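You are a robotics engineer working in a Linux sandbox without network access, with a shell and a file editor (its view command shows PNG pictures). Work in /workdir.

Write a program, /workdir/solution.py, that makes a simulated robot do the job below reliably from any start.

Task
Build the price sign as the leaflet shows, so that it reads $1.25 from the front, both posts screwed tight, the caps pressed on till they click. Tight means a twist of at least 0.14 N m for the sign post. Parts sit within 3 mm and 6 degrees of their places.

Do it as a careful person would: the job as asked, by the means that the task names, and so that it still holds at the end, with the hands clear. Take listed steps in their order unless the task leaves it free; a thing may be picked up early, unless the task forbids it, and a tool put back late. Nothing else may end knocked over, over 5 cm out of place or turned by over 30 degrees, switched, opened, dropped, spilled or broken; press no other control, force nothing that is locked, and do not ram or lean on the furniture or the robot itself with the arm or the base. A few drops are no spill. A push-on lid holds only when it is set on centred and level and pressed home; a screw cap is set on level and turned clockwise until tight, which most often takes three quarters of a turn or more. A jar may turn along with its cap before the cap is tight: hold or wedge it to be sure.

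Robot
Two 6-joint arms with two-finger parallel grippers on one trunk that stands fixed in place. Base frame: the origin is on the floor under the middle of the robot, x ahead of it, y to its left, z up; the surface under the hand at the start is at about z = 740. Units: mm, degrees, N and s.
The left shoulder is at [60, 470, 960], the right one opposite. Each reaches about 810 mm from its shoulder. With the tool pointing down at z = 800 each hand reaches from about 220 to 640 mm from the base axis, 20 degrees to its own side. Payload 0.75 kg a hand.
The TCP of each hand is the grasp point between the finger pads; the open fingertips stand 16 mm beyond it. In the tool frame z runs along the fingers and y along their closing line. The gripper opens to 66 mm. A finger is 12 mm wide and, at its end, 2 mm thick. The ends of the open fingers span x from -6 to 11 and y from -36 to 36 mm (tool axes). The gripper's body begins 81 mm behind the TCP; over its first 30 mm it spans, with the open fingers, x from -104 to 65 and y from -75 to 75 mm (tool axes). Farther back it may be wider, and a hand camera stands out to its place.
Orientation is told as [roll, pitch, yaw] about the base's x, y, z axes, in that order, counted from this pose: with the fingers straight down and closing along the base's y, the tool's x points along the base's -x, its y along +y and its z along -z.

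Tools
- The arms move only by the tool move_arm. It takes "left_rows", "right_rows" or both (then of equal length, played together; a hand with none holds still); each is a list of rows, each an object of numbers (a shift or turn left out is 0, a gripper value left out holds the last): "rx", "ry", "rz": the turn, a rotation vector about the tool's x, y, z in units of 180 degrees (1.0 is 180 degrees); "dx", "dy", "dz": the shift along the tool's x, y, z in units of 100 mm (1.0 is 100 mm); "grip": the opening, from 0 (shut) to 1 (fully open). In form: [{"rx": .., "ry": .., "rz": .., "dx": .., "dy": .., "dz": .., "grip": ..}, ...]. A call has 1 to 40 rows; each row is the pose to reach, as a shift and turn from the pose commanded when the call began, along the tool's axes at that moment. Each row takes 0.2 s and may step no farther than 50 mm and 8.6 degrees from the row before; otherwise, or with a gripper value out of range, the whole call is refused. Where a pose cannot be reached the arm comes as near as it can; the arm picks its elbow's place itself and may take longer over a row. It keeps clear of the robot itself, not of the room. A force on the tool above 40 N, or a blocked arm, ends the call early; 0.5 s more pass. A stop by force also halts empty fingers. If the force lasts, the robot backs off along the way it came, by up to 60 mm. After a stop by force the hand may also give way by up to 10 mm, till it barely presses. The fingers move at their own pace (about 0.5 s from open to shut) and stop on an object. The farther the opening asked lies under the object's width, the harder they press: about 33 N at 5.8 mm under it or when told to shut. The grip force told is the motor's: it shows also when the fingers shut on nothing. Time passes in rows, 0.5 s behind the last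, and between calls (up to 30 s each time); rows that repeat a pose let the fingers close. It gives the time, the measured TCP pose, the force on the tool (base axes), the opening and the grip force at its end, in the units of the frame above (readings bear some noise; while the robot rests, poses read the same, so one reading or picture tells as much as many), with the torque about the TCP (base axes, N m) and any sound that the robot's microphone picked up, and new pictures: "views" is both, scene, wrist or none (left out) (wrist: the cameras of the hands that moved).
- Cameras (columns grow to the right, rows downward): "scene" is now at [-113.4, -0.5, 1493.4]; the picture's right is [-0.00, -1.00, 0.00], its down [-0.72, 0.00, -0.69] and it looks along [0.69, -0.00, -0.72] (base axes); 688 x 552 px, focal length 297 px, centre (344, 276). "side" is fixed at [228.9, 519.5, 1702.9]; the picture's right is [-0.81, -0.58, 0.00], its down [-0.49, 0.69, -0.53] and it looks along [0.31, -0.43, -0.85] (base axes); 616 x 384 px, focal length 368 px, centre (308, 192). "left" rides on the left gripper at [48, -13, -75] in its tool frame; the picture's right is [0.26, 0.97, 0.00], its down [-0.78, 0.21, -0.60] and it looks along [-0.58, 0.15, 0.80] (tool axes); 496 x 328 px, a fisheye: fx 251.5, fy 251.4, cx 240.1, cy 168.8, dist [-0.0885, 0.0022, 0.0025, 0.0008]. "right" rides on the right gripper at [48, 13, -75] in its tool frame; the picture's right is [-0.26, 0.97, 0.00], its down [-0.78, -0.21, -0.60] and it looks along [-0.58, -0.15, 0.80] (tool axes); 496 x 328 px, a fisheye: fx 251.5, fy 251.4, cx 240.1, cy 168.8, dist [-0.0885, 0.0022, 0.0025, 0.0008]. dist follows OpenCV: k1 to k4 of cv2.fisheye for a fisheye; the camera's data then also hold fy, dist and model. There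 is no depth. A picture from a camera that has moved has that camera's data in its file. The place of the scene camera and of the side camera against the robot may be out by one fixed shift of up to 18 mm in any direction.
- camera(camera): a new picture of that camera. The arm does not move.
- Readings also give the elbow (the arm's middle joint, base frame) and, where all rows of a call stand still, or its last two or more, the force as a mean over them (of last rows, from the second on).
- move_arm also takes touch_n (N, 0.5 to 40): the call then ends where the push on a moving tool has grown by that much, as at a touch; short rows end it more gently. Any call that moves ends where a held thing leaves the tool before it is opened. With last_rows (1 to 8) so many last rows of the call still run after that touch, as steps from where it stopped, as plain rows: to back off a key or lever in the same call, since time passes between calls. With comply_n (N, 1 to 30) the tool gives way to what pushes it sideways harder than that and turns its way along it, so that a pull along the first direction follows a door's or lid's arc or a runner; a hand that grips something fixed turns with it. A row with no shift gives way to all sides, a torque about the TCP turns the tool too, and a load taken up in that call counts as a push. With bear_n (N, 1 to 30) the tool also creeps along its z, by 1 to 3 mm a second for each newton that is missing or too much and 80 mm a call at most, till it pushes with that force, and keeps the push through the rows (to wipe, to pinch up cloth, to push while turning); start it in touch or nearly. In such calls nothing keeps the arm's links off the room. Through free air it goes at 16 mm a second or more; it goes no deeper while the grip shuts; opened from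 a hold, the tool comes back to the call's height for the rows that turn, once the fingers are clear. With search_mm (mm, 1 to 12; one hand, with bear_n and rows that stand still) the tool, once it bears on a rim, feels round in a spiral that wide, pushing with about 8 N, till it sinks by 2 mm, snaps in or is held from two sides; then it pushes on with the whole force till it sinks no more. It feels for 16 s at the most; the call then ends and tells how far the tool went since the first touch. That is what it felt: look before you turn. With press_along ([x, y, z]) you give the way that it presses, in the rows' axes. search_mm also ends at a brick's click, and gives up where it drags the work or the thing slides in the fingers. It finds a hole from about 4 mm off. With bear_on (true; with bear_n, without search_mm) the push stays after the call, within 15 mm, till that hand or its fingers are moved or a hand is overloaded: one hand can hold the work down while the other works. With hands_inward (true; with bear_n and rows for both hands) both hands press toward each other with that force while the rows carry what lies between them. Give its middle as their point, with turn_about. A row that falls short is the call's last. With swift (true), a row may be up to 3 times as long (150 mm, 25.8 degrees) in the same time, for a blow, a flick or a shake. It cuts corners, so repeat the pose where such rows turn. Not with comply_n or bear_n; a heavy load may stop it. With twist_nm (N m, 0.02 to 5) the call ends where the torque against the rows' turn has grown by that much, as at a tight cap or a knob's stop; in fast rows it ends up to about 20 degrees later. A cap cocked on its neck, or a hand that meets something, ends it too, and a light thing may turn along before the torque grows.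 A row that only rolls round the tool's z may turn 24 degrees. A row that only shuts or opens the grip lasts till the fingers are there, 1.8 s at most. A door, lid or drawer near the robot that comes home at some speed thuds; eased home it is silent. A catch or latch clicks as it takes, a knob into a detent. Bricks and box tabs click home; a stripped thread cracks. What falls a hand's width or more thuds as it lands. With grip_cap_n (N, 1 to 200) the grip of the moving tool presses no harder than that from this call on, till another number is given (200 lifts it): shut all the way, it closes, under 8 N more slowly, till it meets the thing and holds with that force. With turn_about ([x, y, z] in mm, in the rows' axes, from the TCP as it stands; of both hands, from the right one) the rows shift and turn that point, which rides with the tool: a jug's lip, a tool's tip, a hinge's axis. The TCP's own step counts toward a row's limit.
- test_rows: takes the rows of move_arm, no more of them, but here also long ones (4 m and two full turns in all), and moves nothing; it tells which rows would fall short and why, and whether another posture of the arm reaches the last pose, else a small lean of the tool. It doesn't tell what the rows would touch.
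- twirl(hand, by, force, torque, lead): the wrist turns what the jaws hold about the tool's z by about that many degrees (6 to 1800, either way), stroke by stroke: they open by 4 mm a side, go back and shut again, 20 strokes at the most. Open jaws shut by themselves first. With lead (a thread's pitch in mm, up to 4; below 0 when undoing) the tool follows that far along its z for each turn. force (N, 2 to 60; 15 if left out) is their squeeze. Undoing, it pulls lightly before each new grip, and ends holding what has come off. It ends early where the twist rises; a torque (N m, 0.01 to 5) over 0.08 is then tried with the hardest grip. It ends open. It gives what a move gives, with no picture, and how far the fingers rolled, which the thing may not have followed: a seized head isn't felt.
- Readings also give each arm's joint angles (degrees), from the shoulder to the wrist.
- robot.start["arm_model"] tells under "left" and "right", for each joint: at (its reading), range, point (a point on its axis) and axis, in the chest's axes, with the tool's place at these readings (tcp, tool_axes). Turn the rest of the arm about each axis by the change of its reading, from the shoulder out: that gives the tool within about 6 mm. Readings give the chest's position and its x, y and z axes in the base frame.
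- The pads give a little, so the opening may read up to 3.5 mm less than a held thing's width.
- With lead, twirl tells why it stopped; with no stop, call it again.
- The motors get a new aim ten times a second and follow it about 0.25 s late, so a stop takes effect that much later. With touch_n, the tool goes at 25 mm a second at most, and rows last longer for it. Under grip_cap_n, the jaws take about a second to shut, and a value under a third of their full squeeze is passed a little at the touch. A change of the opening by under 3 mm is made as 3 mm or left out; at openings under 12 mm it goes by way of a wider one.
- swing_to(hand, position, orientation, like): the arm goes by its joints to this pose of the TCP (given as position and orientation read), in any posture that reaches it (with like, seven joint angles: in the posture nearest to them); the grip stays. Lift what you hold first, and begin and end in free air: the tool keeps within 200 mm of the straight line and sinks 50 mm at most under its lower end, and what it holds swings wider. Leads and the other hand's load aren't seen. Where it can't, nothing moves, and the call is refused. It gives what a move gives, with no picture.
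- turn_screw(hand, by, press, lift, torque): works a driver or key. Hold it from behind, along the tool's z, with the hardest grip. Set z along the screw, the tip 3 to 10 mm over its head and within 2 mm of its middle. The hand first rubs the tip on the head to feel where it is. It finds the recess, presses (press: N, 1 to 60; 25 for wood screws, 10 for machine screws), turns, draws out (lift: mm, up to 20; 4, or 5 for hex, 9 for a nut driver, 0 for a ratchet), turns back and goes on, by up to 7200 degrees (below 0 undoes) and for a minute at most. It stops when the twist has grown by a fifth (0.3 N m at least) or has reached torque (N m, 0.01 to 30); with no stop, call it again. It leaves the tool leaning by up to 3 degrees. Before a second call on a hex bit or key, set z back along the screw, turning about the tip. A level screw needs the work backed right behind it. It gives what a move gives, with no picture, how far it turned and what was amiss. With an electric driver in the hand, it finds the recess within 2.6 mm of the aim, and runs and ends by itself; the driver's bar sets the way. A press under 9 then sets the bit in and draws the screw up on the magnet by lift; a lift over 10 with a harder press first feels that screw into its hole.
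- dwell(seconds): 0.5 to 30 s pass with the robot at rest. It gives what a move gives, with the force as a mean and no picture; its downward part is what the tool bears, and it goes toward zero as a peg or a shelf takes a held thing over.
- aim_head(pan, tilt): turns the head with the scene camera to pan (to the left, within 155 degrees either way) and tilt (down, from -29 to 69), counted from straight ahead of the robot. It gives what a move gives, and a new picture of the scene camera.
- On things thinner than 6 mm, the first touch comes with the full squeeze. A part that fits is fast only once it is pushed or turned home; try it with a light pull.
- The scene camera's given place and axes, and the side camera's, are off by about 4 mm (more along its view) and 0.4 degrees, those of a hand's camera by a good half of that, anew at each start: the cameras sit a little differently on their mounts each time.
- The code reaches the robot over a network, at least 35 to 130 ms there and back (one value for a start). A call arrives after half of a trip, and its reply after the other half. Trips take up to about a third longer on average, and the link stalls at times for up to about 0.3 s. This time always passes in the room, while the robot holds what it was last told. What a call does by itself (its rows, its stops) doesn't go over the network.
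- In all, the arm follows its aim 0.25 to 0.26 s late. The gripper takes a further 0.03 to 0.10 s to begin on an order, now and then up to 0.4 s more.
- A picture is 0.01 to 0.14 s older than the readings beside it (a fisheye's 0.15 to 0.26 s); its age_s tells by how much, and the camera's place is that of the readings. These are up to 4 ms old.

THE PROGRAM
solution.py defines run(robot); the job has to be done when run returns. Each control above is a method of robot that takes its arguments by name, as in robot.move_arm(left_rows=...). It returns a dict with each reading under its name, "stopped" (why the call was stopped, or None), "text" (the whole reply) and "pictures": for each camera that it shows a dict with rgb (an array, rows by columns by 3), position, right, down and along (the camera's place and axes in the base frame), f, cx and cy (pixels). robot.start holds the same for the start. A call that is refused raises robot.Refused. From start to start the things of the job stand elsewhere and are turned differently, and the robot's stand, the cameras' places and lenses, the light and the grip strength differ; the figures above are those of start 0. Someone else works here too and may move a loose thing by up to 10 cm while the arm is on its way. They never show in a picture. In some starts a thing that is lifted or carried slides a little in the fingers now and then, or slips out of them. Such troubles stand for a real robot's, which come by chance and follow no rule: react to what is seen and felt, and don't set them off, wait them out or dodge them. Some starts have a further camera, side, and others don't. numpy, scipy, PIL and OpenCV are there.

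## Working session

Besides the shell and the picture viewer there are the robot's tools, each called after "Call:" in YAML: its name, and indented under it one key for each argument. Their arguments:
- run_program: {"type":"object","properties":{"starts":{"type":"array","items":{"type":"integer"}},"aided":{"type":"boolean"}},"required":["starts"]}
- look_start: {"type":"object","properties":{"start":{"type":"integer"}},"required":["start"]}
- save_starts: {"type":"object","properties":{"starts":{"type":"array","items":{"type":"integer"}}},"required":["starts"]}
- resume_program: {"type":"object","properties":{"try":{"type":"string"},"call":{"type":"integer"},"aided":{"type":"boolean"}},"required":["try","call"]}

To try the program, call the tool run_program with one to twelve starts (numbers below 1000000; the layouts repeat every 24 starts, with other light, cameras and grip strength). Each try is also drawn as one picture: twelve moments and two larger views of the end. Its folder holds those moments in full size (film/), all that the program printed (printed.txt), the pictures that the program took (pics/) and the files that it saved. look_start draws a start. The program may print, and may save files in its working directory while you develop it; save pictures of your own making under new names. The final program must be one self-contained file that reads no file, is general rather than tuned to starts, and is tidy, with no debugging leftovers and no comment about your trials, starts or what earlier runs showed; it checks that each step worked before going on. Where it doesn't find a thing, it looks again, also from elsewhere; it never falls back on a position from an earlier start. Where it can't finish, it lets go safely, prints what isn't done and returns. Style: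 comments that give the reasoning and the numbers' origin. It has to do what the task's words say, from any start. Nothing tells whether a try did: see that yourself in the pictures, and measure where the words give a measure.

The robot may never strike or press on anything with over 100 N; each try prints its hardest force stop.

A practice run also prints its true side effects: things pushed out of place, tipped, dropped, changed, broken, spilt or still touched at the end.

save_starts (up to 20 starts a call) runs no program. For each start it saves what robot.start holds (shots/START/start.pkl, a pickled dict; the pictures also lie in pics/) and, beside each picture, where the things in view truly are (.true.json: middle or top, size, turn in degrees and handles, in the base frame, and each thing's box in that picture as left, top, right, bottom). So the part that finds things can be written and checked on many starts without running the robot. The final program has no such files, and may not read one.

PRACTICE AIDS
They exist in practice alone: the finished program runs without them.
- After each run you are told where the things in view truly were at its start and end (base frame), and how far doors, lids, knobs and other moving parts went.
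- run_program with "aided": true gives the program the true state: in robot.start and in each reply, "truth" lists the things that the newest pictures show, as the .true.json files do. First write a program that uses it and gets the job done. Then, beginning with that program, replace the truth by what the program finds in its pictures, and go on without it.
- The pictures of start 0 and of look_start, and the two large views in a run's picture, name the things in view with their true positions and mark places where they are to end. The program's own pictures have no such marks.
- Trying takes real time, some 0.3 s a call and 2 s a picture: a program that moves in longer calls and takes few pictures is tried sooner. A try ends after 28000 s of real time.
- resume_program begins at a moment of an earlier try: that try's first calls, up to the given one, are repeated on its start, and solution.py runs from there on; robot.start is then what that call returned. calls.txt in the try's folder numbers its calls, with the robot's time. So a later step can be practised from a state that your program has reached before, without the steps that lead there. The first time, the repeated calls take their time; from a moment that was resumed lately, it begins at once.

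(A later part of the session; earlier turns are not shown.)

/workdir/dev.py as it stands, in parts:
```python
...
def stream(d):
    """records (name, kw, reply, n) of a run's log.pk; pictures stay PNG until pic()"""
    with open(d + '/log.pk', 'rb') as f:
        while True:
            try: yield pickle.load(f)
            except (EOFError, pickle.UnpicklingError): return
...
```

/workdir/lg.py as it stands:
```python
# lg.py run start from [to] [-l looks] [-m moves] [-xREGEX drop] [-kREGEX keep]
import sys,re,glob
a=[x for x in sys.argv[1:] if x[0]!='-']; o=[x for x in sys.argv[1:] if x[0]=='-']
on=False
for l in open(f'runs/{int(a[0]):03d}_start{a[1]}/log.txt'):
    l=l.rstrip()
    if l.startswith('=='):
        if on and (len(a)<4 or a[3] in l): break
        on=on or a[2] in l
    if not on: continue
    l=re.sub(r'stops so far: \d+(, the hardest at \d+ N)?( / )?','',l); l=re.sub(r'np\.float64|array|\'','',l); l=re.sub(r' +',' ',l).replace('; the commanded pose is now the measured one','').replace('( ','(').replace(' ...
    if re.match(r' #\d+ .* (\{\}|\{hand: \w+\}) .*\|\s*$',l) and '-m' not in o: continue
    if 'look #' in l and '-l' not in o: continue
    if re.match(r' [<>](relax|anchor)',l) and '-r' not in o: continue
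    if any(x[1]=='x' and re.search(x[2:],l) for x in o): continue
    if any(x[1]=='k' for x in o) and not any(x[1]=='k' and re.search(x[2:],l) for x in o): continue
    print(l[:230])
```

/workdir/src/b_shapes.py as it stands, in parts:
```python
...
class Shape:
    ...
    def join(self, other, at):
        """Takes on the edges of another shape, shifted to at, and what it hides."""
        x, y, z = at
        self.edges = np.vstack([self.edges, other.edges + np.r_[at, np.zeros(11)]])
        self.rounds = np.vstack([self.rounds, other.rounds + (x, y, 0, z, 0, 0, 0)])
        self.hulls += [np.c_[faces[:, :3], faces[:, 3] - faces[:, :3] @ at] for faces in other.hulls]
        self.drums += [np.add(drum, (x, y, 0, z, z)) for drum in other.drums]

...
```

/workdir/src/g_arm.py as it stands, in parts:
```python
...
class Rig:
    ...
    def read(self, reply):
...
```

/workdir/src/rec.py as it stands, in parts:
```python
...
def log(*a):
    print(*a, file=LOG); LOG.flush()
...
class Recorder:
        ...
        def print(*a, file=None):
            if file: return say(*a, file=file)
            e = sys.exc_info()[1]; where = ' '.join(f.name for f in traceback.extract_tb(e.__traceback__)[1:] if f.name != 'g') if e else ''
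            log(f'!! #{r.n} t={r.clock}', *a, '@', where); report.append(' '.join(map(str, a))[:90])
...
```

```bash
cd /workdir && cat ed.py && cat src/a_geom.py src/f_belief.py
```

```text
def sub(f,a,b,n=1):
    f='/workdir/src/'+f if not f.startswith('/') else f
    s=open(f).read(); assert s.count(a)==n,(f,a[:80],s.count(a)); open(f,'w').write(s.replace(a,b))
def cut(f,a,b,new):
    "replaces from the start of a up to (not including) b"
    f='/workdir/src/'+f; s=open(f).read(); assert s.count(a)==1,(f,a,s.count(a)); i=s.index(a); j=s.index(b,i+1) if b else len(s); open(f,'w').write(s[:i]+new+s[j:])
import collections
import functools
import itertools

import cv2
import numpy as np
from scipy.spatial import ConvexHull, cKDTree
from scipy.spatial.transform import Rotation

# ---------------------------------------------------------------------------
# Poses and the arms' kinematics. Lengths are mm, angles degrees, poses 4 x 4.
# ---------------------------------------------------------------------------

HANDS = ("left", "right")
OTHER = {"left": "right", "right": "left"}
TABLE = 740.0
DOWN = np.diag([-1.0, 1.0, -1.0])  # the tool's axes at orientation [0, 0, 0]
UP = np.array([0.0, 0.0, 1.0])

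# Link lengths: robot.start["arm_model"] turned back to zero readings.
SHOULDER = {"left": np.array([60.0, 470.0, 960.0]), "right": np.array([60.0, -470.0, 960.0])}
ROLL_SIGN = {"left": -1.0, "right": 1.0}
UPPER_ARM = np.array([59.6, 0.0, 300.0])
FOREARM = 300.0
WRIST_TO_TCP = 199.8


def rot_x(a):
    c, s = np.cos(np.radians(a)), np.sin(np.radians(a))
    return np.array([[1, 0, 0], [0, c, -s], [0, s, c]])


def rot_y(a):
    c, s = np.cos(np.radians(a)), np.sin(np.radians(a))
    return np.array([[c, 0, s], [0, 1, 0], [-s, 0, c]])


def rot_z(a):
    c, s = np.cos(np.radians(a)), np.sin(np.radians(a))
    return np.array([[c, -s, 0], [s, c, 0], [0, 0, 1]])


def turn(vector):
    return cv2.Rodrigues(np.radians(np.asarray(vector, float)))[0]


def turn_of(R):
    skew = np.array([R[2, 1] - R[1, 2], R[0, 2] - R[2, 0], R[1, 0] - R[0, 1]]) / 2
    sine, cosine = np.linalg.norm(skew), (np.trace(R) - 1) / 2
    if cosine < -0.9:
        return Rotation.from_matrix(R).as_rotvec(degrees=True)
    return np.degrees(skew * (np.arctan2(sine, cosine) / sine if sine > 1e-9 else 1.0))


def pose(p=(0, 0, 0), R=None):
    T = np.eye(4)
    T[:3, 3] = p
    if R is not None:
        T[:3, :3] = R
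    return T


def nudge(x):
    """The pose of a shift x[:3] and a turn x[3:]."""
    return pose(x[:3], turn(x[3:]))


def gap(A, B):
    """Shift and turn from A to B, in A's axes."""
    D = inverse(A) @ B
    return np.r_[D[:3, 3], turn_of(D[:3, :3])]


def inverse(T):
    return pose(-T[:3, :3].T @ T[:3, 3], T[:3, :3].T)


def carry(T, points):
    return np.asarray(points, float) @ T[:3, :3].T + T[:3, 3]


def shifted(T, by):
    return pose(T[:3, 3] + by, T[:3, :3])


def between(A, B, share):
    return A @ nudge(gap(A, B) * share)


def standing(x, y, yaw=0.0, z=TABLE):
    return pose((x, y, z), rot_z(yaw))


def yaw_of(T):
    return np.degrees(np.arctan2(T[1, 0], T[0, 0]))


def lean_of(T):
    return np.degrees(np.arccos(np.clip(T[2, 2], -1, 1)))


def wrap(angle, period=360.0):
    return (angle + period / 2) % period - period / 2


def unit(v):
    v = np.asarray(v, float)
    return v / np.maximum(np.linalg.norm(v, axis=-1, keepdims=True), 1e-12)


def length(v):
    return np.linalg.norm(v, axis=-1)


def tool_axes(yaw=0.0, pitch=0.0):
    """Fingers down and turned by yaw, then tipped about their closing line to point along yaw."""
    return rot_z(yaw) @ rot_y(-pitch) @ DOWN


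def links(hand, q):
    """The poses of the upper arm, the forearm and the tool at the six joint angles q."""
    s = ROLL_SIGN[hand]
    upper = pose(SHOULDER[hand], rot_z(s * q[0]) @ rot_y(q[1]))
    fore = upper @ pose(UPPER_ARM, rot_y(q[2]) @ rot_z(s * q[3]))
    return upper, fore, fore @ pose(UP * FOREARM, rot_y(q[4]) @ rot_z(s * q[5])) @ pose(UP * WRIST_TO_TCP)


def forward(hand, q):
    return links(hand, q)[2]


def jacobian(hand, q):
    """The tool's shift and turn, in its own axes, for a degree of each joint."""
    s, (upper, fore, tool) = ROLL_SIGN[hand], links(hand, q)
    wrist = carry(fore, UP * FOREARM)
    axes = np.array([s * UP, upper[:3, 1], upper[:3, 1], s * fore[:3, 2], fore[:3, 1], s * tool[:3, 2]])
    levers = tool[:3, 3] - np.array([upper[:3, 3], upper[:3, 3], fore[:3, 3], wrist, wrist, wrist])
    return np.c_[np.radians(np.cross(axes, levers)) @ tool[:3, :3], axes @ tool[:3, :3]].T


def joints(hand, T):
    """Joint angles for a tool pose (elbow up, wrist bent down), or None beyond reach."""
    s = ROLL_SIGN[hand]
    w = T[:3, 3] - T[:3, 2] * WRIST_TO_TCP - SHOULDER[hand]
    upper, crank = length(UPPER_ARM), np.arctan2(UPPER_ARM[0], UPPER_ARM[2])
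    cosine = (w @ w - upper ** 2 - FOREARM ** 2) / (2 * upper * FOREARM)
    if abs(cosine) >= 1:
        return None
    bend = np.arccos(cosine)
    swing = np.degrees(np.arctan2(w[1], w[0]))
    shoulder = np.degrees(np.arctan2(np.hypot(w[0], w[1]), w[2]) - crank
                          - np.arctan2(FOREARM * np.sin(bend), upper + FOREARM * cosine))
    elbow = np.degrees(bend + crank)
    M = (rot_z(swing) @ rot_y(shoulder + elbow)).T @ T[:3, :3]
    return np.array([s * swing, shoulder, elbow, s * np.degrees(np.arctan2(M[1, 2], M[0, 2])),
                     np.degrees(np.arccos(np.clip(M[2, 2], -1, 1))),
                     s * np.degrees(np.arctan2(M[2, 1], -M[2, 0]))])


def read_pose(reply, hand):
    R = Rotation.from_euler("xyz", reply[hand + "_orientation"], degrees=True).as_matrix() @ DOWN
    return pose(reply[hand + "_position"], R)


# ---------------------------------------------------------------------------
# The belief: one Kalman filter over the arms' errors, the cameras' mounts and all parts' places.
# Every picture corrects them together, so a held part is known well against its target even
# though the arm itself is millimetres and degrees from where it reads.
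# ---------------------------------------------------------------------------

def transfer(T):
    """The matrix that turns a small shift and turn of a frame into that of a frame at T in it."""
    R, arm = T[:3, :3].T, np.radians(np.cross(np.eye(3), T[:3, 3]).T)
    return np.block([[R, R @ arm], [np.zeros((3, 3)), R]])


def sigmas(shift, angle):
    return np.r_[np.broadcast_to(shift, 3), np.broadcast_to(angle, 3)]


def spread_about(frame, sigma):
    """The covariance, in a body's axes, of shifts and turns of so many mm and degrees about a frame in it."""
    A = transfer(inverse(frame))
    return A @ np.diag(np.square(sigma)) @ A.T


# A fit of a body to a picture: the share of its outline that lies on edges, how many pixels were searched,
# how far it moved for that, and its covariances against the camera.
Match = collections.namedtuple("Match", "share outline reach moved prior after slack")


class Body:
    """A rigid thing whose place counts from its parent: another body, an arm, or the room (None)."""

    def __init__(self, kind, place, parent=None):
        self.kind, self.place, self.parent = kind, place, parent
        self.shape = SHAPES.get(kind)
        self.slots = self.play = None  # play: the mm and degrees by which it can move once it is fitted
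        self.lost = self.checked = False

    @property
    def pose(self):
        return self.place if self.parent is None else self.parent.pose @ self.place

    @property
    def missing(self):
        return self.lost or isinstance(self.parent, Body) and self.parent.missing

    def slope(self, size):
        """How its pose, in its own axes, changes with the filter's state."""
        J = np.zeros((6, size)) if self.parent is None else transfer(self.place) @ self.parent.slope(size)
        J[:, self.slots] += np.eye(6)
        return J

    def correct(self, step):
        self.place = self.place @ nudge(step)

    def rides_on(self, other):
        return self is other or self.parent is other or isinstance(self.parent, Body) and self.parent.rides_on(other)


class Belief:
    def __init__(self):
        self.frames = []
        self.spread = np.zeros((0, 0))

    def add(self, frame, sigma):
        n = len(self.spread)
        frame.slots = slice(n, n + len(sigma))
        self.spread = np.pad(self.spread, (0, len(sigma)))
        self.spread[frame.slots, frame.slots] = np.diag(np.square(sigma))
        self.frames.append(frame)
        return frame

    def slope(self, body, base=None):
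        """How the body's pose against base changes with the state."""
        J = body.slope(len(self.spread))
        if base is not None:
            J = J - transfer(inverse(base.pose) @ body.pose) @ base.slope(len(self.spread))
        return J

    def doubt(self, body, base=None):
        J = self.slope(body, base)
        return J @ self.spread @ J.T

    def correct(self, step):
        for frame in self.frames:
            frame.correct(step[frame.slots])

    def rewrite(self, slots, rows, sigma):
        """The states in slots become rows @ state, with fresh noise."""
        F = np.eye(len(self.spread))
        F[slots] = rows
        self.spread = F @ self.spread @ F.T
        self.spread[slots, slots] += np.diag(np.square(sigma))

    def loosen(self, body, spread):
        self.spread[body.slots, body.slots] += spread

    def attach(self, body, parent, sigma=np.zeros(6)):
        """Hands the body to another parent where it is."""
        rows = self.slope(body, parent)
        body.place, body.parent = body.pose if parent is None else inverse(parent.pose) @ body.pose, parent
        body.play = None
        self.rewrite(body.slots, rows, sigma)

    def put(self, body, parent, place, sigma):
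        """Forgets where the body was: it is at place on parent."""
        body.place, body.parent, body.lost, body.play = place, parent, False, None
        self.rewrite(body.slots, 0.0, sigma)

    def pin(self, body, place, play):
        """The body is fitted to its parent, so it helps to place the cameras and cannot drift off."""
        self.put(body, body.parent, place, play)
        body.play = play

    def match(self, view, camera, body, hiders, slack=0.0, shape=None, trueness=0.1):
        """Fits a body's edges to a picture, allowing for the further covariance slack. The shape is true to
        so many mm, which no number of pictures improves. Gives None if too little of it is in view."""
        shape, back = shape or body.shape, inverse(camera.pose)
        place = start = back @ body.pose
        hiders = [(solid, back @ where) for solid, where in hiders]
        outline = Outline(view, shape, place, hiders)
        fewest = 9 if body.kind == "cap" else 14
        if len(outline.pixels) < fewest:
            return None
        prior = self.doubt(body, camera) + slack + np.diag(sigmas(trueness, 0.8 * trueness) ** 2)
        wander = np.sqrt(np.sum(outline.slope @ prior * outline.slope, 1))
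        widest = int(np.clip(3 * np.percentile(wander, 90) + 2, 4, 60))
        for reach in [widest] * (1 + (widest > 16)) + [10] * (widest > 10) + [4, 3]:
            moved = gap(start, place)
            outline = Outline(view, shape, place, hiders).search(reach)
            if len(outline.pixels) < fewest - 3:
                return None
            data = outline.slope, outline.offsets, outline.weights
            first = best_start(*data, -moved, prior, EDGE_NOISE) if reach > 4 else np.zeros(6)
            step, after, _ = settle(*data, -moved, prior, first, (2, 1.4, 1, 0.8, 0.8), EDGE_NOISE)
            place = place @ nudge(step)
        outline, moved = Outline(view, shape, place, hiders).search(3), gap(start, place)
        believable = moved @ np.linalg.solve(prior, moved) < 7 ** 2
        return Match(outline.found() * believable, outline, widest, moved, prior, after, slack)

    def accept(self, match, camera, body):
        self.loosen(body, match.slack)
        gain = self.spread @ self.slope(body, camera).T @ np.linalg.inv(match.prior)
        self.spread -= gain @ (match.prior - match.after) @ gain.T
        self.spread = (self.spread + self.spread.T) / 2
        self.correct(gain @ match.moved)
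```

```bash
cd /workdir && cat src/b_shapes.py src/c_view.py
```

```text
# ---------------------------------------------------------------------------
# Shapes: the edges that a thing shows and the solids with which it hides others.
# ---------------------------------------------------------------------------

BLUE, YELLOW, RED, DARK, WHITE, CHROME, SLATE = range(7)
EDGE_STEP = 2.0


class Shape:
    """Edge samples (point, tangent, the normals of the two faces, stuff, is a hole's rim),
    upright round bodies, whose outline depends on the viewpoint, and the solids that hide and collide."""

    def __init__(self):
        self.edges = np.zeros((0, 14))
        self.rounds = np.zeros((0, 7))  # x, y, radius, z, the normal's radial and z part, stuff
        self.hulls = []
        self.drums = []
        self.skin = np.zeros((0, 3))  # points on the solids
        self.grazing = 0.02  # the cosine at which a face must be seen for its edges to count

    def _add(self, points, tangents, first, second, stuff, hole=False):
        n = len(points)
        parts = [np.broadcast_to(v, (n, 3)) for v in (points, tangents, first, second)]
        self.edges = np.vstack([self.edges, np.hstack(parts + [np.tile([stuff, hole], (n, 1))])])

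    def line(self, a, b, first, second, stuff, hole=False):
        a, b = np.array(a, float), np.array(b, float)
        n = max(1, int(length(b - a) / EDGE_STEP) - 1)
        shares = (np.arange(n) + 1) / (n + 1)
        self._add(a + shares[:, None] * (b - a), unit(b - a), unit(first), unit(second), stuff, hole)

    def rim(self, x, y, z, radius, facing, stuff, hole=False, step=EDGE_STEP):
        a = np.linspace(0, 2 * np.pi, max(16, int(2 * np.pi * radius / step)), endpoint=False)
        out = np.c_[np.cos(a), np.sin(a), 0 * a]
        self._add(out * radius + (x, y, z), np.cross(UP, out), UP * facing, -out if hole else out, stuff, hole)

    def box(self, low, high, stuff):
        corners, axes = np.array([low, high], float), np.eye(3)
        for i, j, k in ((0, 1, 2), (1, 2, 0), (2, 0, 1)):
            for u, v in itertools.product((0, 1), repeat=2):
                ends = corners.copy()
                ends[:, j], ends[:, k] = corners[u, j], corners[v, k]
                self.line(*ends, axes[j] * (2 * u - 1), axes[k] * (2 * v - 1), stuff)
        return self.block(*corners.T)

    def block(self, xs, ys, zs, step=6.0):
        return self.solid(list(itertools.product(xs, ys, zs)), step)

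    def solid(self, corners, step=6.0):
        hull = ConvexHull(corners)
        self.hulls.append(np.unique(hull.equations.round(6), axis=0))
        pairs = {tuple(sorted(pair)) for face in hull.simplices for pair in itertools.combinations(face, 2)}
        for a, b in hull.points[np.array(sorted(pairs))]:
            self._cover(np.linspace(a, b, int(length(b - a) / step) + 2))
        return self

    def pillar(self, x, y, radius, low, high):
        self.drums.append((x, y, radius, low, high))
        self._cover([(x + radius * np.cos(a), y + radius * np.sin(a), z) for a in np.arange(12) * np.pi / 6
                     for z in np.linspace(low, high, int((high - low) / 8) + 2)])
        return self

    def _cover(self, points):
        self.skin = np.unique(np.vstack([self.skin, points]).round(3), axis=0)
        self.low, self.high = self.skin.min(0), self.skin.max(0)

    def slot(self, x, y, z, long, wide, stuff):
        """Only its long sides: the chamfered ends seem to move with the light."""
        for s in (-1, 1):
            self.line((x - long / 2, y + s * wide / 2, z), (x + long / 2, y + s * wide / 2, z),
                      UP, (0, -s, 0), stuff, True)

    def lathe(self, x, y, profile, stuff):
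        """A smooth round surface through the (radius, z) points of profile, listed upward."""
        profile = np.array(profile, float)
        along = unit(np.gradient(profile, axis=0))
        n = len(profile)
        self.rounds = np.vstack([self.rounds, np.c_[np.tile([x, y], (n, 1)), profile, along[:, 1], -along[:, 0],
                                                    np.full(n, stuff)]])

    def drum(self, x, y, radius, low, high, stuff):
        heights = np.linspace(low, high, max(4, int((high - low) / EDGE_STEP) + 1))[1:-1]
        self.lathe(x, y, [(radius, z) for z in heights], stuff)
        self.rim(x, y, low, radius, -1, stuff)
        self.rim(x, y, high, radius, 1, stuff)
        return self.pillar(x, y, radius, low, high)

    def plate(self, outline, thick, stuff):
        """A card standing in the x-z plane; outline runs anticlockwise seen from the front (-y)."""
        points = np.array([(x, 0, z) for x, z in outline], float)
        half = np.array([0, thick / 2, 0])
        self.grazing = 0.3  # seen at a flatter angle, its lettering passes for its edge
        for a, b in zip(points, np.roll(points, -1, axis=0)):
            out = np.array([b[2] - a[2], 0, a[0] - b[0]])
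            for s in (-1, 1):
                self.line(a + s * half, b + s * half, (0, s, 0), out, stuff)
        return self

    def join(self, other, at):
        """Takes on the edges of another shape, shifted to at, and what it hides."""
        x, y, z = at
        self.edges = np.vstack([self.edges, other.edges + np.r_[at, np.zeros(11)]])
        self.rounds = np.vstack([self.rounds, other.rounds + (x, y, 0, z, 0, 0, 0)])
        self.hulls += [np.c_[faces[:, :3], faces[:, 3] - faces[:, :3] @ at] for faces in other.hulls]
        self.drums += [np.add(drum, (x, y, 0, z, z)) for drum in other.drums]

    def seen_from(self, eye):
        """Edges facing the eye: points, tangents, outward directions, stuff, kind (0 outline, 1 crease, 2 hole)."""
        P, T, A, B = (self.edges[:, i:i + 3] for i in (0, 3, 6, 9))
        sight = unit(eye - P)
        a, b = np.sum(A * sight, 1), np.sum(B * sight, 1)
        hole = self.edges[:, 13] > 0
        keep = np.where(hole, a > 0.15, np.maximum(a, b) > self.grazing)
        kind = np.where(hole, 2, np.minimum(a, b) > 0.02)
        # Across a crease or a hole's rim "outward" points from the first face to the second.
        out = np.where((kind == 0)[:, None], A + B, B - A * (kind == 1)[:, None])
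        found = [np.c_[P, T, out, self.edges[:, 12], kind][keep]]
        x, y, radius, z, radial, rising, stuff = self.rounds.T
        far, bearing = np.hypot(eye[0] - x, eye[1] - y), np.arctan2(eye[1] - y, eye[0] - x)
        cosine = (radial * radius + rising * (z - eye[2])) / np.maximum(radial * far, 1e-6)
        for s in (-1, 1):
            angle = bearing + s * np.arccos(np.clip(cosine, -1, 1))
            P = np.c_[x + radius * np.cos(angle), y + radius * np.sin(angle), z]
            N = np.c_[radial * np.cos(angle), radial * np.sin(angle), rising]
            found.append(np.c_[P, unit(np.cross(N, eye - P)), N, stuff, 0 * z][np.abs(cosine) < 1])
        return np.vstack(found)

    def hides(self, eye, points, grow):
        """Which of the points lie behind or in a solid that is grown by so many mm."""
        ray = points - eye
        ray = np.where(np.abs(ray) < 1e-9, 1e-9, ray)
        hidden = np.zeros(len(points), bool)
        for faces in self.hulls:
            rate = ray @ faces[:, :3].T
            t = (grow - faces[:, :3] @ eye - faces[:, 3]) / np.where(rate == 0, 1e-12, rate)
            enter, leave = np.where(rate < 0, t, -np.inf).max(1), np.where(rate < 0, np.inf, t).min(1)
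            hidden |= (enter < np.minimum(leave, 1)) & (leave > 0)
        for x, y, radius, low, high in self.drums:
            offset = eye[:2] - (x, y)
            a, b = np.sum(ray[:, :2] ** 2, 1), ray[:, :2] @ offset
            square = b * b - a * (offset @ offset - (radius + grow) ** 2)
            root = np.sqrt(np.maximum(square, 0))
            t = np.stack([(low - grow - eye[2]) / ray[:, 2], (high + grow - eye[2]) / ray[:, 2]])
            enter, leave = np.maximum(t.min(0), (-b - root) / a), np.minimum(t.max(0), (-b + root) / a)
            hidden |= (square > 0) & (enter < np.minimum(leave, 1)) & (leave > 0)
        return hidden

    def distance(self, points, far):
        """A lower bound of the points' least distance from the solids, at most far."""
        points = points[np.all((points > self.low - far) & (points < self.high + far), 1)]
        if not len(points):
            return far
        found = [(points @ faces[:, :3].T + faces[:, 3]).max(1).min() for faces in self.hulls]
        for x, y, radius, low, high in self.drums:
            found.append(np.maximum(length(points[:, :2] - (x, y)) - radius,
                                    np.abs(points[:, 2] - (low + high) / 2) - (high - low) / 2).min())
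        return min(far, *found)


def clearance(ours, theirs, far):
    """The least distance, at most far, between two lists of (shape, pose)."""
    if not ours or not theirs:
        return far
    centres = np.array([carry(T, (shape.low + shape.high) / 2) for shape, T in theirs])
    radii = np.array([length(shape.high - shape.low) / 2 for shape, _ in theirs])
    for shape, T in ours:
        back = inverse(T)
        outside = np.maximum(np.maximum(shape.low - carry(back, centres), carry(back, centres) - shape.high), 0)
        for i in np.flatnonzero(length(outside) - radii < far):
            other, there = theirs[i][0], back @ theirs[i][1]
            far = min(shape.distance(carry(there, other.skin), far), other.distance(carry(inverse(there), shape.skin), far))
            if far < -5:
                return far
    return far


# ---------------------------------------------------------------------------
# Pictures, and fitting shapes to the edges in them.
# ---------------------------------------------------------------------------

GAMMA = 2.2


def ramp(value, low, high):
    return np.clip((value - low) / (high - low), 0.0, 1.0)


def traits(rgb):
    """For each stuff a number that is high on it; ratios, so that the light's strength drops out."""
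    r, g, b = rgb[..., 0], rgb[..., 1], rgb[..., 2]
    blue = (b - r) / (b + r + 20)
    dark = -np.log((r + g + b) / 3 + 12)
    red = (r - np.maximum(g, b) - 0.7 * np.maximum(g - b, 0)) / (r + g + 20)  # near 0 on the table's wood
    return np.stack([blue, (np.minimum(r, g) - b) / (g + b + 20), red, dark, np.log(np.minimum(r, b) + 12),
                     0 * r, blue + 0.3 * dark], -1)


class View:
    """One picture with its lens."""

    def __init__(self, picture):
        self.rgb = np.asarray(picture["rgb"], np.float32)
        self.height, self.width = self.rgb.shape[:2]
        # The lens blurs light, not pixel values, so edges lie true only with the gamma taken out.
        self.light = cv2.GaussianBlur(self.rgb ** GAMMA, (0, 0), 0.6)
        self.f = np.array([picture["f"], picture.get("fy", picture["f"])])
        self.dist = picture.get("dist")
        self.centre = np.array([picture["cx"], picture["cy"]]) - (0.5 if self.dist is None else 0.0)
        u, _, v = np.linalg.svd(np.array([picture["right"], picture["down"], picture["along"]], float).T)
        self.given = pose(picture["position"], u @ v)
        self.likeness = None
        self.usable = np.zeros((self.height, self.width), bool)
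        self.usable[3:-3, 3:-3] = True
        if self.dist is not None:
            rows, columns = np.mgrid[:self.height, :self.width]
            self.usable &= np.hypot(columns - self.centre[0], rows - self.centre[1]) < 245  # the image circle

    def _bent(self, angle):
        return angle * np.polyval(np.r_[self.dist[::-1], 1.0], angle * angle)

    def project(self, P):
        if self.dist is None:
            return P[..., :2] / np.maximum(P[..., 2:], 1e-3) * self.f + self.centre
        radius = np.maximum(length(P[..., :2]), 1e-9)
        angle = np.minimum(np.arctan2(radius, P[..., 2]), 1.5)
        return P[..., :2] * (self._bent(angle) / radius)[..., None] * self.f + self.centre

    def rays(self, pixels):
        d = (np.asarray(pixels, float) - self.centre) / self.f
        if self.dist is None:
            return unit(np.concatenate([d, np.ones_like(d[..., :1])], -1))
        angles = np.linspace(0, 1.5, 600)
        angle = np.interp(length(d), self._bent(angles), angles)[..., None]
        return np.concatenate([unit(d) * np.sin(angle), np.cos(angle)], -1)

    def sees(self, pixels):
        u, v = np.round(pixels).astype(int).T
        inside = (u >= 0) & (u < self.width) & (v >= 0) & (v < self.height)
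        return inside & self.usable[np.clip(v, 0, self.height - 1), np.clip(u, 0, self.width - 1)]

    def sample(self, image, pixels):
        pixels = pixels.astype(np.float32)
        return cv2.remap(image, pixels[..., 0], pixels[..., 1], cv2.INTER_LINEAR, borderMode=cv2.BORDER_REPLICATE)


class Outline:
    """The edge samples of one shape as a view should show them, and the edges found across each."""

    def __init__(self, view, shape, place, hiders=(), spacing=3.0):
        """place and the hiders' places are poses in the camera's frame."""
        self.view = view
        found = shape.seen_from(inverse(place)[:3, 3])
        P = carry(place, found[:, :3])
        pixels = view.project(P)
        keep = (P[:, 2] > 5) & view.sees(pixels)
        for other, where in ((shape, place), *hiders):
            back = inverse(where)
            keep[keep] = ~other.hides(back[:3, 3], carry(back, P[keep]), -0.25 if other is shape else 0.4)
        along = view.project(P + found[:, 3:6] @ place[:3, :3].T * 0.1) - pixels
        keep &= length(along) * 10 * length(P) / view.f[0] > 0.2  # an edge seen end-on has no direction
        # One sample to a cell, as close neighbours tell the same.
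        index = np.flatnonzero(keep)
        index = index[np.argsort(found[index, 10], kind="stable")]
        cells = np.floor(pixels[index] / spacing).astype(int)
        index = index[np.unique(cells[:, 0] * 4096 + cells[:, 1], return_index=True)[1]]
        found, P, self.pixels, along = found[index], P[index], pixels[index], unit(along[index])
        normal = np.c_[along[:, 1], -along[:, 0]]
        outward = view.project(P + found[:, 6:9] @ place[:3, :3].T * 0.1) - self.pixels
        self.normal = normal * np.where(np.sum(normal * outward, 1) < 0, -1, 1)[:, None]
        self.points, self.stuff, self.kind = found[:, :3], found[:, 9].astype(int), found[:, 10].astype(int)
        # Pixels along the normal for each mm and degree that the shape moves in its own axes.
        slope = np.stack([np.sum((view.project(P + axis * 0.1) - self.pixels) * self.normal, 1) * 10
                          for axis in place[:3, :3].T], 1)
        self.slope = np.c_[slope, np.radians(np.cross(self.points, slope))]

    def search(self, reach):
        """For each sample the four likeliest edges within reach pixels: offsets and weights."""
        n, view = len(self.pixels), self.view
        self.offsets, self.weights = np.zeros((n, 4)), np.zeros((n, 4))
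        if not n:
            return self
        steps = np.arange(-reach - 3.5, reach + 3.6, 0.5)
        line = self.pixels[:, None] + steps[None, :, None] * self.normal[:, None]
        side = (self.normal[:, ::-1] * (1, -1))[:, None]
        light = sum(view.sample(view.light, line + k * side) for k in (-1.2, 0, 1.2)) / 3

        def at(values, by):
            """The values so many pixels outward of each place that is tried for the edge."""
            return values[:, 6 + round(2 * by):len(steps) - 6 + round(2 * by)]

        before, middle, after = (length(at(light, by + 0.5) - at(light, by - 0.5)) for by in (-0.5, 0, 0.5))
        colour = light ** (1 / GAMMA)
        contrast = length(at(colour, 0.5) - at(colour, -0.5)) / np.sqrt(3)
        curve = np.minimum(before - 2 * middle + after, -1e-6)
        offsets = steps[6:-6] + np.clip((before - after) / (4 * curve), -0.25, 0.25)
        weights = ramp(contrast / np.sqrt((at(colour, -1.5) + at(colour, 1.5)).mean(2) / 2 + 25), 0.12, 0.7)
        weights *= (middle >= before) & (middle > after) & view.sees(at(line, 0).reshape(-1, 2)).reshape(n, -1)
        # A bright background washes the colour out of a rim, so the stuff may show only farther in.
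        trait = traits(colour)
        weights *= np.maximum(self._agreement(at(trait, -1.5), at(trait, 1.5)),
                              self._agreement(at(trait, -3), at(trait, 1.5)) * 0.6 * (self.kind == 0)[:, None])
        best = np.argsort(-weights, axis=1)[:, :4]
        self.offsets, self.weights = np.take_along_axis(offsets, best, 1), np.take_along_axis(weights, best, 1)
        return self

    def found(self):
        """The share of the samples that lie on an edge. Creases, which the light may hide, count less;
        a long thing that fits but for its ends lies elsewhere."""
        counts = np.where(self.kind == 0, 1.0, 0.2)
        hit = ramp((self.weights * (np.abs(self.offsets) < 1.0)).max(1), 0.05, 0.25)
        share, ends = hit @ counts / max(counts.sum(), 1.0), counts * (unit(self.slope[:, :3])[:, 0] ** 2 > 0.4)
        return float(min(share, hit @ ends / ends.sum() + 0.25) if ends.sum() > 8 else share)

    def _agreement(self, inside, outside):
        """How well the traits on both sides of an edge suit the sample's stuff and kind."""
        stuff, kind = self.stuff[:, None], self.kind[:, None]
        own_in, own_out = (np.take_along_axis(t, stuff[..., None], 2)[..., 0] for t in (inside, outside))
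        # Per stuff: the trait's value from which it is that stuff, and its drop at a clear outline.
        start = np.array([0.0, 0.25, 0.06, -5.0, 4.0, -9.0, -1.75])[stuff]
        width = np.array([0.12, 0.15, 0.08, 0.35, 0.4, 1.0, 0.12])[stuff]
        drop = np.array([0.12, 0.15, 0.1, 0.25, 0.2, 1.0, 0.1])[stuff]
        is_in, is_out = ramp(own_in, start, start + width), ramp(own_out, start, start + width)
        outline = np.where(stuff == CHROME, 0.7, is_in * (0.15 + 0.85 * ramp(own_in - own_out, 0.2 * drop, drop)))
        crease = 0.5 * is_in * is_out
        hole = is_in * ramp(outside[..., DARK] - inside[..., DARK], 0.05, 0.25)
        return np.choose(kind, [outline, crease, hole])


CLUTTER = 0.08  # the weight of "no edge of mine is here"
EDGE_NOISE = 0.9  # pixels; about twice an edge's scatter, as neighbouring samples err alike


def edge_likelihood(offsets, weights, moved, sigma):
    return weights * np.exp(-0.5 * ((offsets - moved[..., None]) / sigma) ** 2)


def settle(slope, offsets, weights, mean, spread, start, sigmas, noise):
    """Expectation-maximisation: the step x, drawn from (mean, spread), that puts the samples on edges.
    Gives x, its covariance and a score."""
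    x, prior = start, np.linalg.inv(spread)
    for sigma in sigmas:
        like = edge_likelihood(offsets, weights, slope @ x, sigma)
        share = like / (CLUTTER + like.sum(1, keepdims=True)) / max(noise, sigma) ** 2
        firmness = prior + (slope * share.sum(1)[:, None]).T @ slope
        x = np.linalg.solve(firmness, prior @ mean + slope.T @ (share * offsets).sum(1))
    like = edge_likelihood(offsets, weights, slope @ x, sigmas[-1])
    # Neighbouring samples are not independent, so the evidence is counted at a third.
    score = np.log1p(like.sum(1) / CLUTTER).sum() / 3 - 0.5 * (x - mean) @ prior @ (x - mean)
    return x, np.linalg.inv(firmness), score


def best_start(slope, offsets, weights, mean, spread, noise, tries=2500):
    """The best of many random steps from the prior, each of the most promising ones settled first."""
    rng = np.random.default_rng(0)
    steps = rng.standard_normal((tries, len(spread))) * rng.uniform(0.3, 1.3, (tries, 1))
    root = np.linalg.cholesky(spread)
    steps[0] = np.linalg.solve(root, -mean)
    penalty = 0.5 * np.sum(steps ** 2, 1)
    steps = mean + steps @ root.T
    few = rng.permutation(len(slope))[:160]
    like = edge_likelihood(offsets[few], weights[few], steps @ slope[few].T, 2.5).sum(2)
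    scores = np.log1p(like / CLUTTER).sum(1) / 3 - penalty
    results = [settle(slope, offsets, weights, mean, spread, steps[i], (3, 2.5, 2, 1.5, 1.2, 1, 0.8, 0.8), noise)
               for i in {0, *np.argsort(-scores)[:12]}]
    return max(results, key=lambda result: result[2])[0]
```

```bash
cd /workdir && cat > t88.py <<'E'
from dev import *; import re,glob
np.set_printoptions(precision=0,suppress=True)
for d in sorted(glob.glob('runs/01[68]_*')+glob.glob('runs/02[01]_*')):
    txt=open(d+'/log.txt').read()
    steps=[(int(m[2]),m[1]) for m in re.finditer(r'== (.*) #(\d+) t=',txt)]
    pulls=[(int(a),int(b)) for a,b in zip(re.findall(r'>pull #(\d+)',txt),re.findall(r'>pull #\d+.*?(?:<pull|!!) #(\d+)',txt,re.S))]
    last={}; out=[]
    for name,kw,r,k in stream('/workdir/'+d):
        if name=='note' and kw=='look':
            n,_,st=r; step=[s for m,s in steps if m<=n][-1]
            for i,(kind,T,lost,par) in enumerate(st['bodies']):
                if par is not None: last.pop(i,None); continue
                if lost: continue
                if i in last and np.linalg.norm(T[:2,3]-last[i][:2,3])>18 and 'finding' not in step and not(kind=='base' and any(a<=n<=b+6 for a,b in pulls)):
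                    out.append(f'{kind} {np.linalg.norm(T[:2,3]-last[i][:2,3]):.0f}mm #{n} ({step[-14:]})')
                last[i]=T
    if out: print(d[5:],'; '.join(out[:6]))
E
time python t88.py
```

```text
016_start24 cap 86mm #604 (the right cap)
016_start32 grooved rail 125mm #732 (the tile '2'); grooved rail 125mm #735 (the tile '2')
016_start42 post 86mm #151 (e within reach)
018_start50 base 32mm #564 (l within reach); base 40mm #591 (the tile '$')
018_start51 tile rail 93mm #78 (e within reach)
018_start55 tile rail 94mm #408 (the tile rail); grooved rail 67mm #648 (l within reach)
020_start64 tile rail 96mm #372 (the tile rail)
020_start69 tile rail 39mm #291 (the tile rail); tile rail 54mm #294 (the tile rail); base 24mm #898 (the foot card); base 133mm #917 (the foot card); base 150mm #946 (the foot card); base 93mm #1001 (the foot card)
020_start71 tile rail 75mm #281 (the tile rail)
021_start74 grooved rail 76mm #412 (l within reach)
021_start79 grooved rail 26mm #413 (the tile '$')
real	0m11.298s
user	0m4.558s
sys	0m3.300s
```

```bash
cd /workdir && for d in runs/02[01]_*; do echo -n "${d##*start}:$(grep -c '>pull' $d/log.txt) "; done; echo; python lg.py 21 74 "grooved rail within" | cut -c1-200 | head -20; python lg.py 20 64 "the tile rail" | cut -c1-200 | head -12;  python lg.py 18 51 "base within" | cut -c1-200 | head -24
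```

```text
60:5 61:3 62:3 63:3 64:4 65:2 66:13 67:5 68:3 69:2 70:2 71:2 72:2 73:4 74:4 75:3 76:5 77:3 78:2 79:3 80:6 81:3 82:2 83:5 
== bringing the grooved rail within reach #403 t=635.6 cpu=117
 >take #403 t=635.6 (right, grooved rail, ([0., 0., 11.]), 0, 0, est [317.2 -211.5 751.1] true@403 [320.0, -207.0, 751.0] yaw -64.0 tilt 0)
!! #406 t=643.1 bringing the grooved rail within reach: the grooved rail is not where it was @ gather_rail relocate take close_in confirm
 >get_clear #406 t=643.1 [(grooved rail, ([317., -211., 740.]))]
 <search #409 t=645.0 (grooved rail, True, est [361.6 -149.1 751.2] true@409 [365.0, -145.0, 751.0] yaw -63.0 tilt 0)
 >peer #409 t=645.0 [361.55 -149.1 740. ]
 >take #412 t=652.0 (right, grooved rail, ([0., 0., 11.]), 0, 0, est [361.6 -149.4 751.1] true@412 [365.0, -145.0, 751.0] yaw -63.0 tilt 0)
 <clasp #424 t=666.9 (grooved rail, 21.6, 32.7)
 <take #427 t=669.8 (21.6, [0.65 0.39 -0.40 1.30 0.04 0.10])
 >set_down #427 t=669.8 (right, grooved rail, ([320., -40., -45.]))
== the tile rail #359 t=591.1 cpu=115
 >take #359 t=591.1 (left, tile rail, ([20., 0., 11.]), 180, 0, est [258.8 -39.9 749.9] true@359 [254.0, -37.0, 750.0] yaw 105.0 tilt 0)
!! #365 t=601.5 the tile rail: the tile rail is not where it was @ hang_rail fetch_for fetch take close_in confirm
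 >get_clear #365 t=601.5 [(tile rail, ([259., -40., 740.]))]
 <search #369 t=605.4 (tile rail, False, )
 <search #369 t=605.4 (tile rail, True, est [238.9 -133.3 750.1] true@369 [235.0, -130.0, 750.0] yaw 105.0 tilt 0)
 >peer #369 t=605.4 [238.9 -133.32 740. ]
 >take #372 t=615.0 (right, tile rail, ([-20., 0., 11.]), 0, 0, est [239.3 -133.6 750.2] true@372 [235.0, -130.0, 750.0] yaw 105.0 tilt 0)
 <clasp #384 t=635.1 (tile rail, 21.1, 33.0)
 <take #387 t=638.1 (21.1, [-1.82 0.14 0.16 -1.50 0.14 0.67])
 >set_down #387 t=638.1 (right, tile rail, ([300., -40., -60.]))
 >take #396 t=656.9 (left, tile rail, ([0., 0., 11.]), 0, 15, est [301.8 -37.7 750.2] true@396 [297.0, -44.0, 750.0] yaw -60.0 tilt 0)
== bringing the base within reach #21 t=41.2 cpu=21
 >pull #21 t=41.2 (0, ([572., 67.38, 73.33]), ([356.88, 130.69, -13.78]), 22)
 <clasp #30 t=55.1 (stud, 7.2, 32.9)
 <pull #45 t=77.6 (True, ([482.2, 124.94, 35.62]))
 >pull #45 t=77.6 (0, ([482.2, 124.94, 35.62]), ([357.02, 129.19, -14.16]), 15)
 <clasp #55 t=96.4 (stud, 7.3, 32.9)
 <pull #72 t=120.7 (True, ([361.08, 184.95, 2.81]))
!! #72 t=120.7 bringing the base within reach: something is no longer where it was @ <lambda> place_base
 >get_clear #72 t=120.7 [(tile rail, ([338., -84., 740.]))]
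 <search #75 t=122.3 (tile rail, True, est [251.5 -50.4 750.2] true@75 [254.0, -54.0, 750.0] yaw 103.0 tilt 0)
 >peer #75 t=122.3 [251.55 -50.44 740.01]
 >pull #78 t=130.4 (1, ([359.36, 185.57, 2.83]), ([353.75, 130.67, -17.87]), 5)
 <clasp #88 t=143.6 (stud, 7.3, 33.2)
 <pull #99 t=158.4 (True, ([337.82, 117.52, -25.82]))
 >pull #99 t=158.4 (0, ([337.82, 117.52, -25.82]), ([352.85, 123.27, -30.48]), 2)
 <clasp #109 t=171.9 (stud, 7.3, 33.0)
 <pull #117 t=181.2 (True, ([354.13, 131.76, -32.21]))
```

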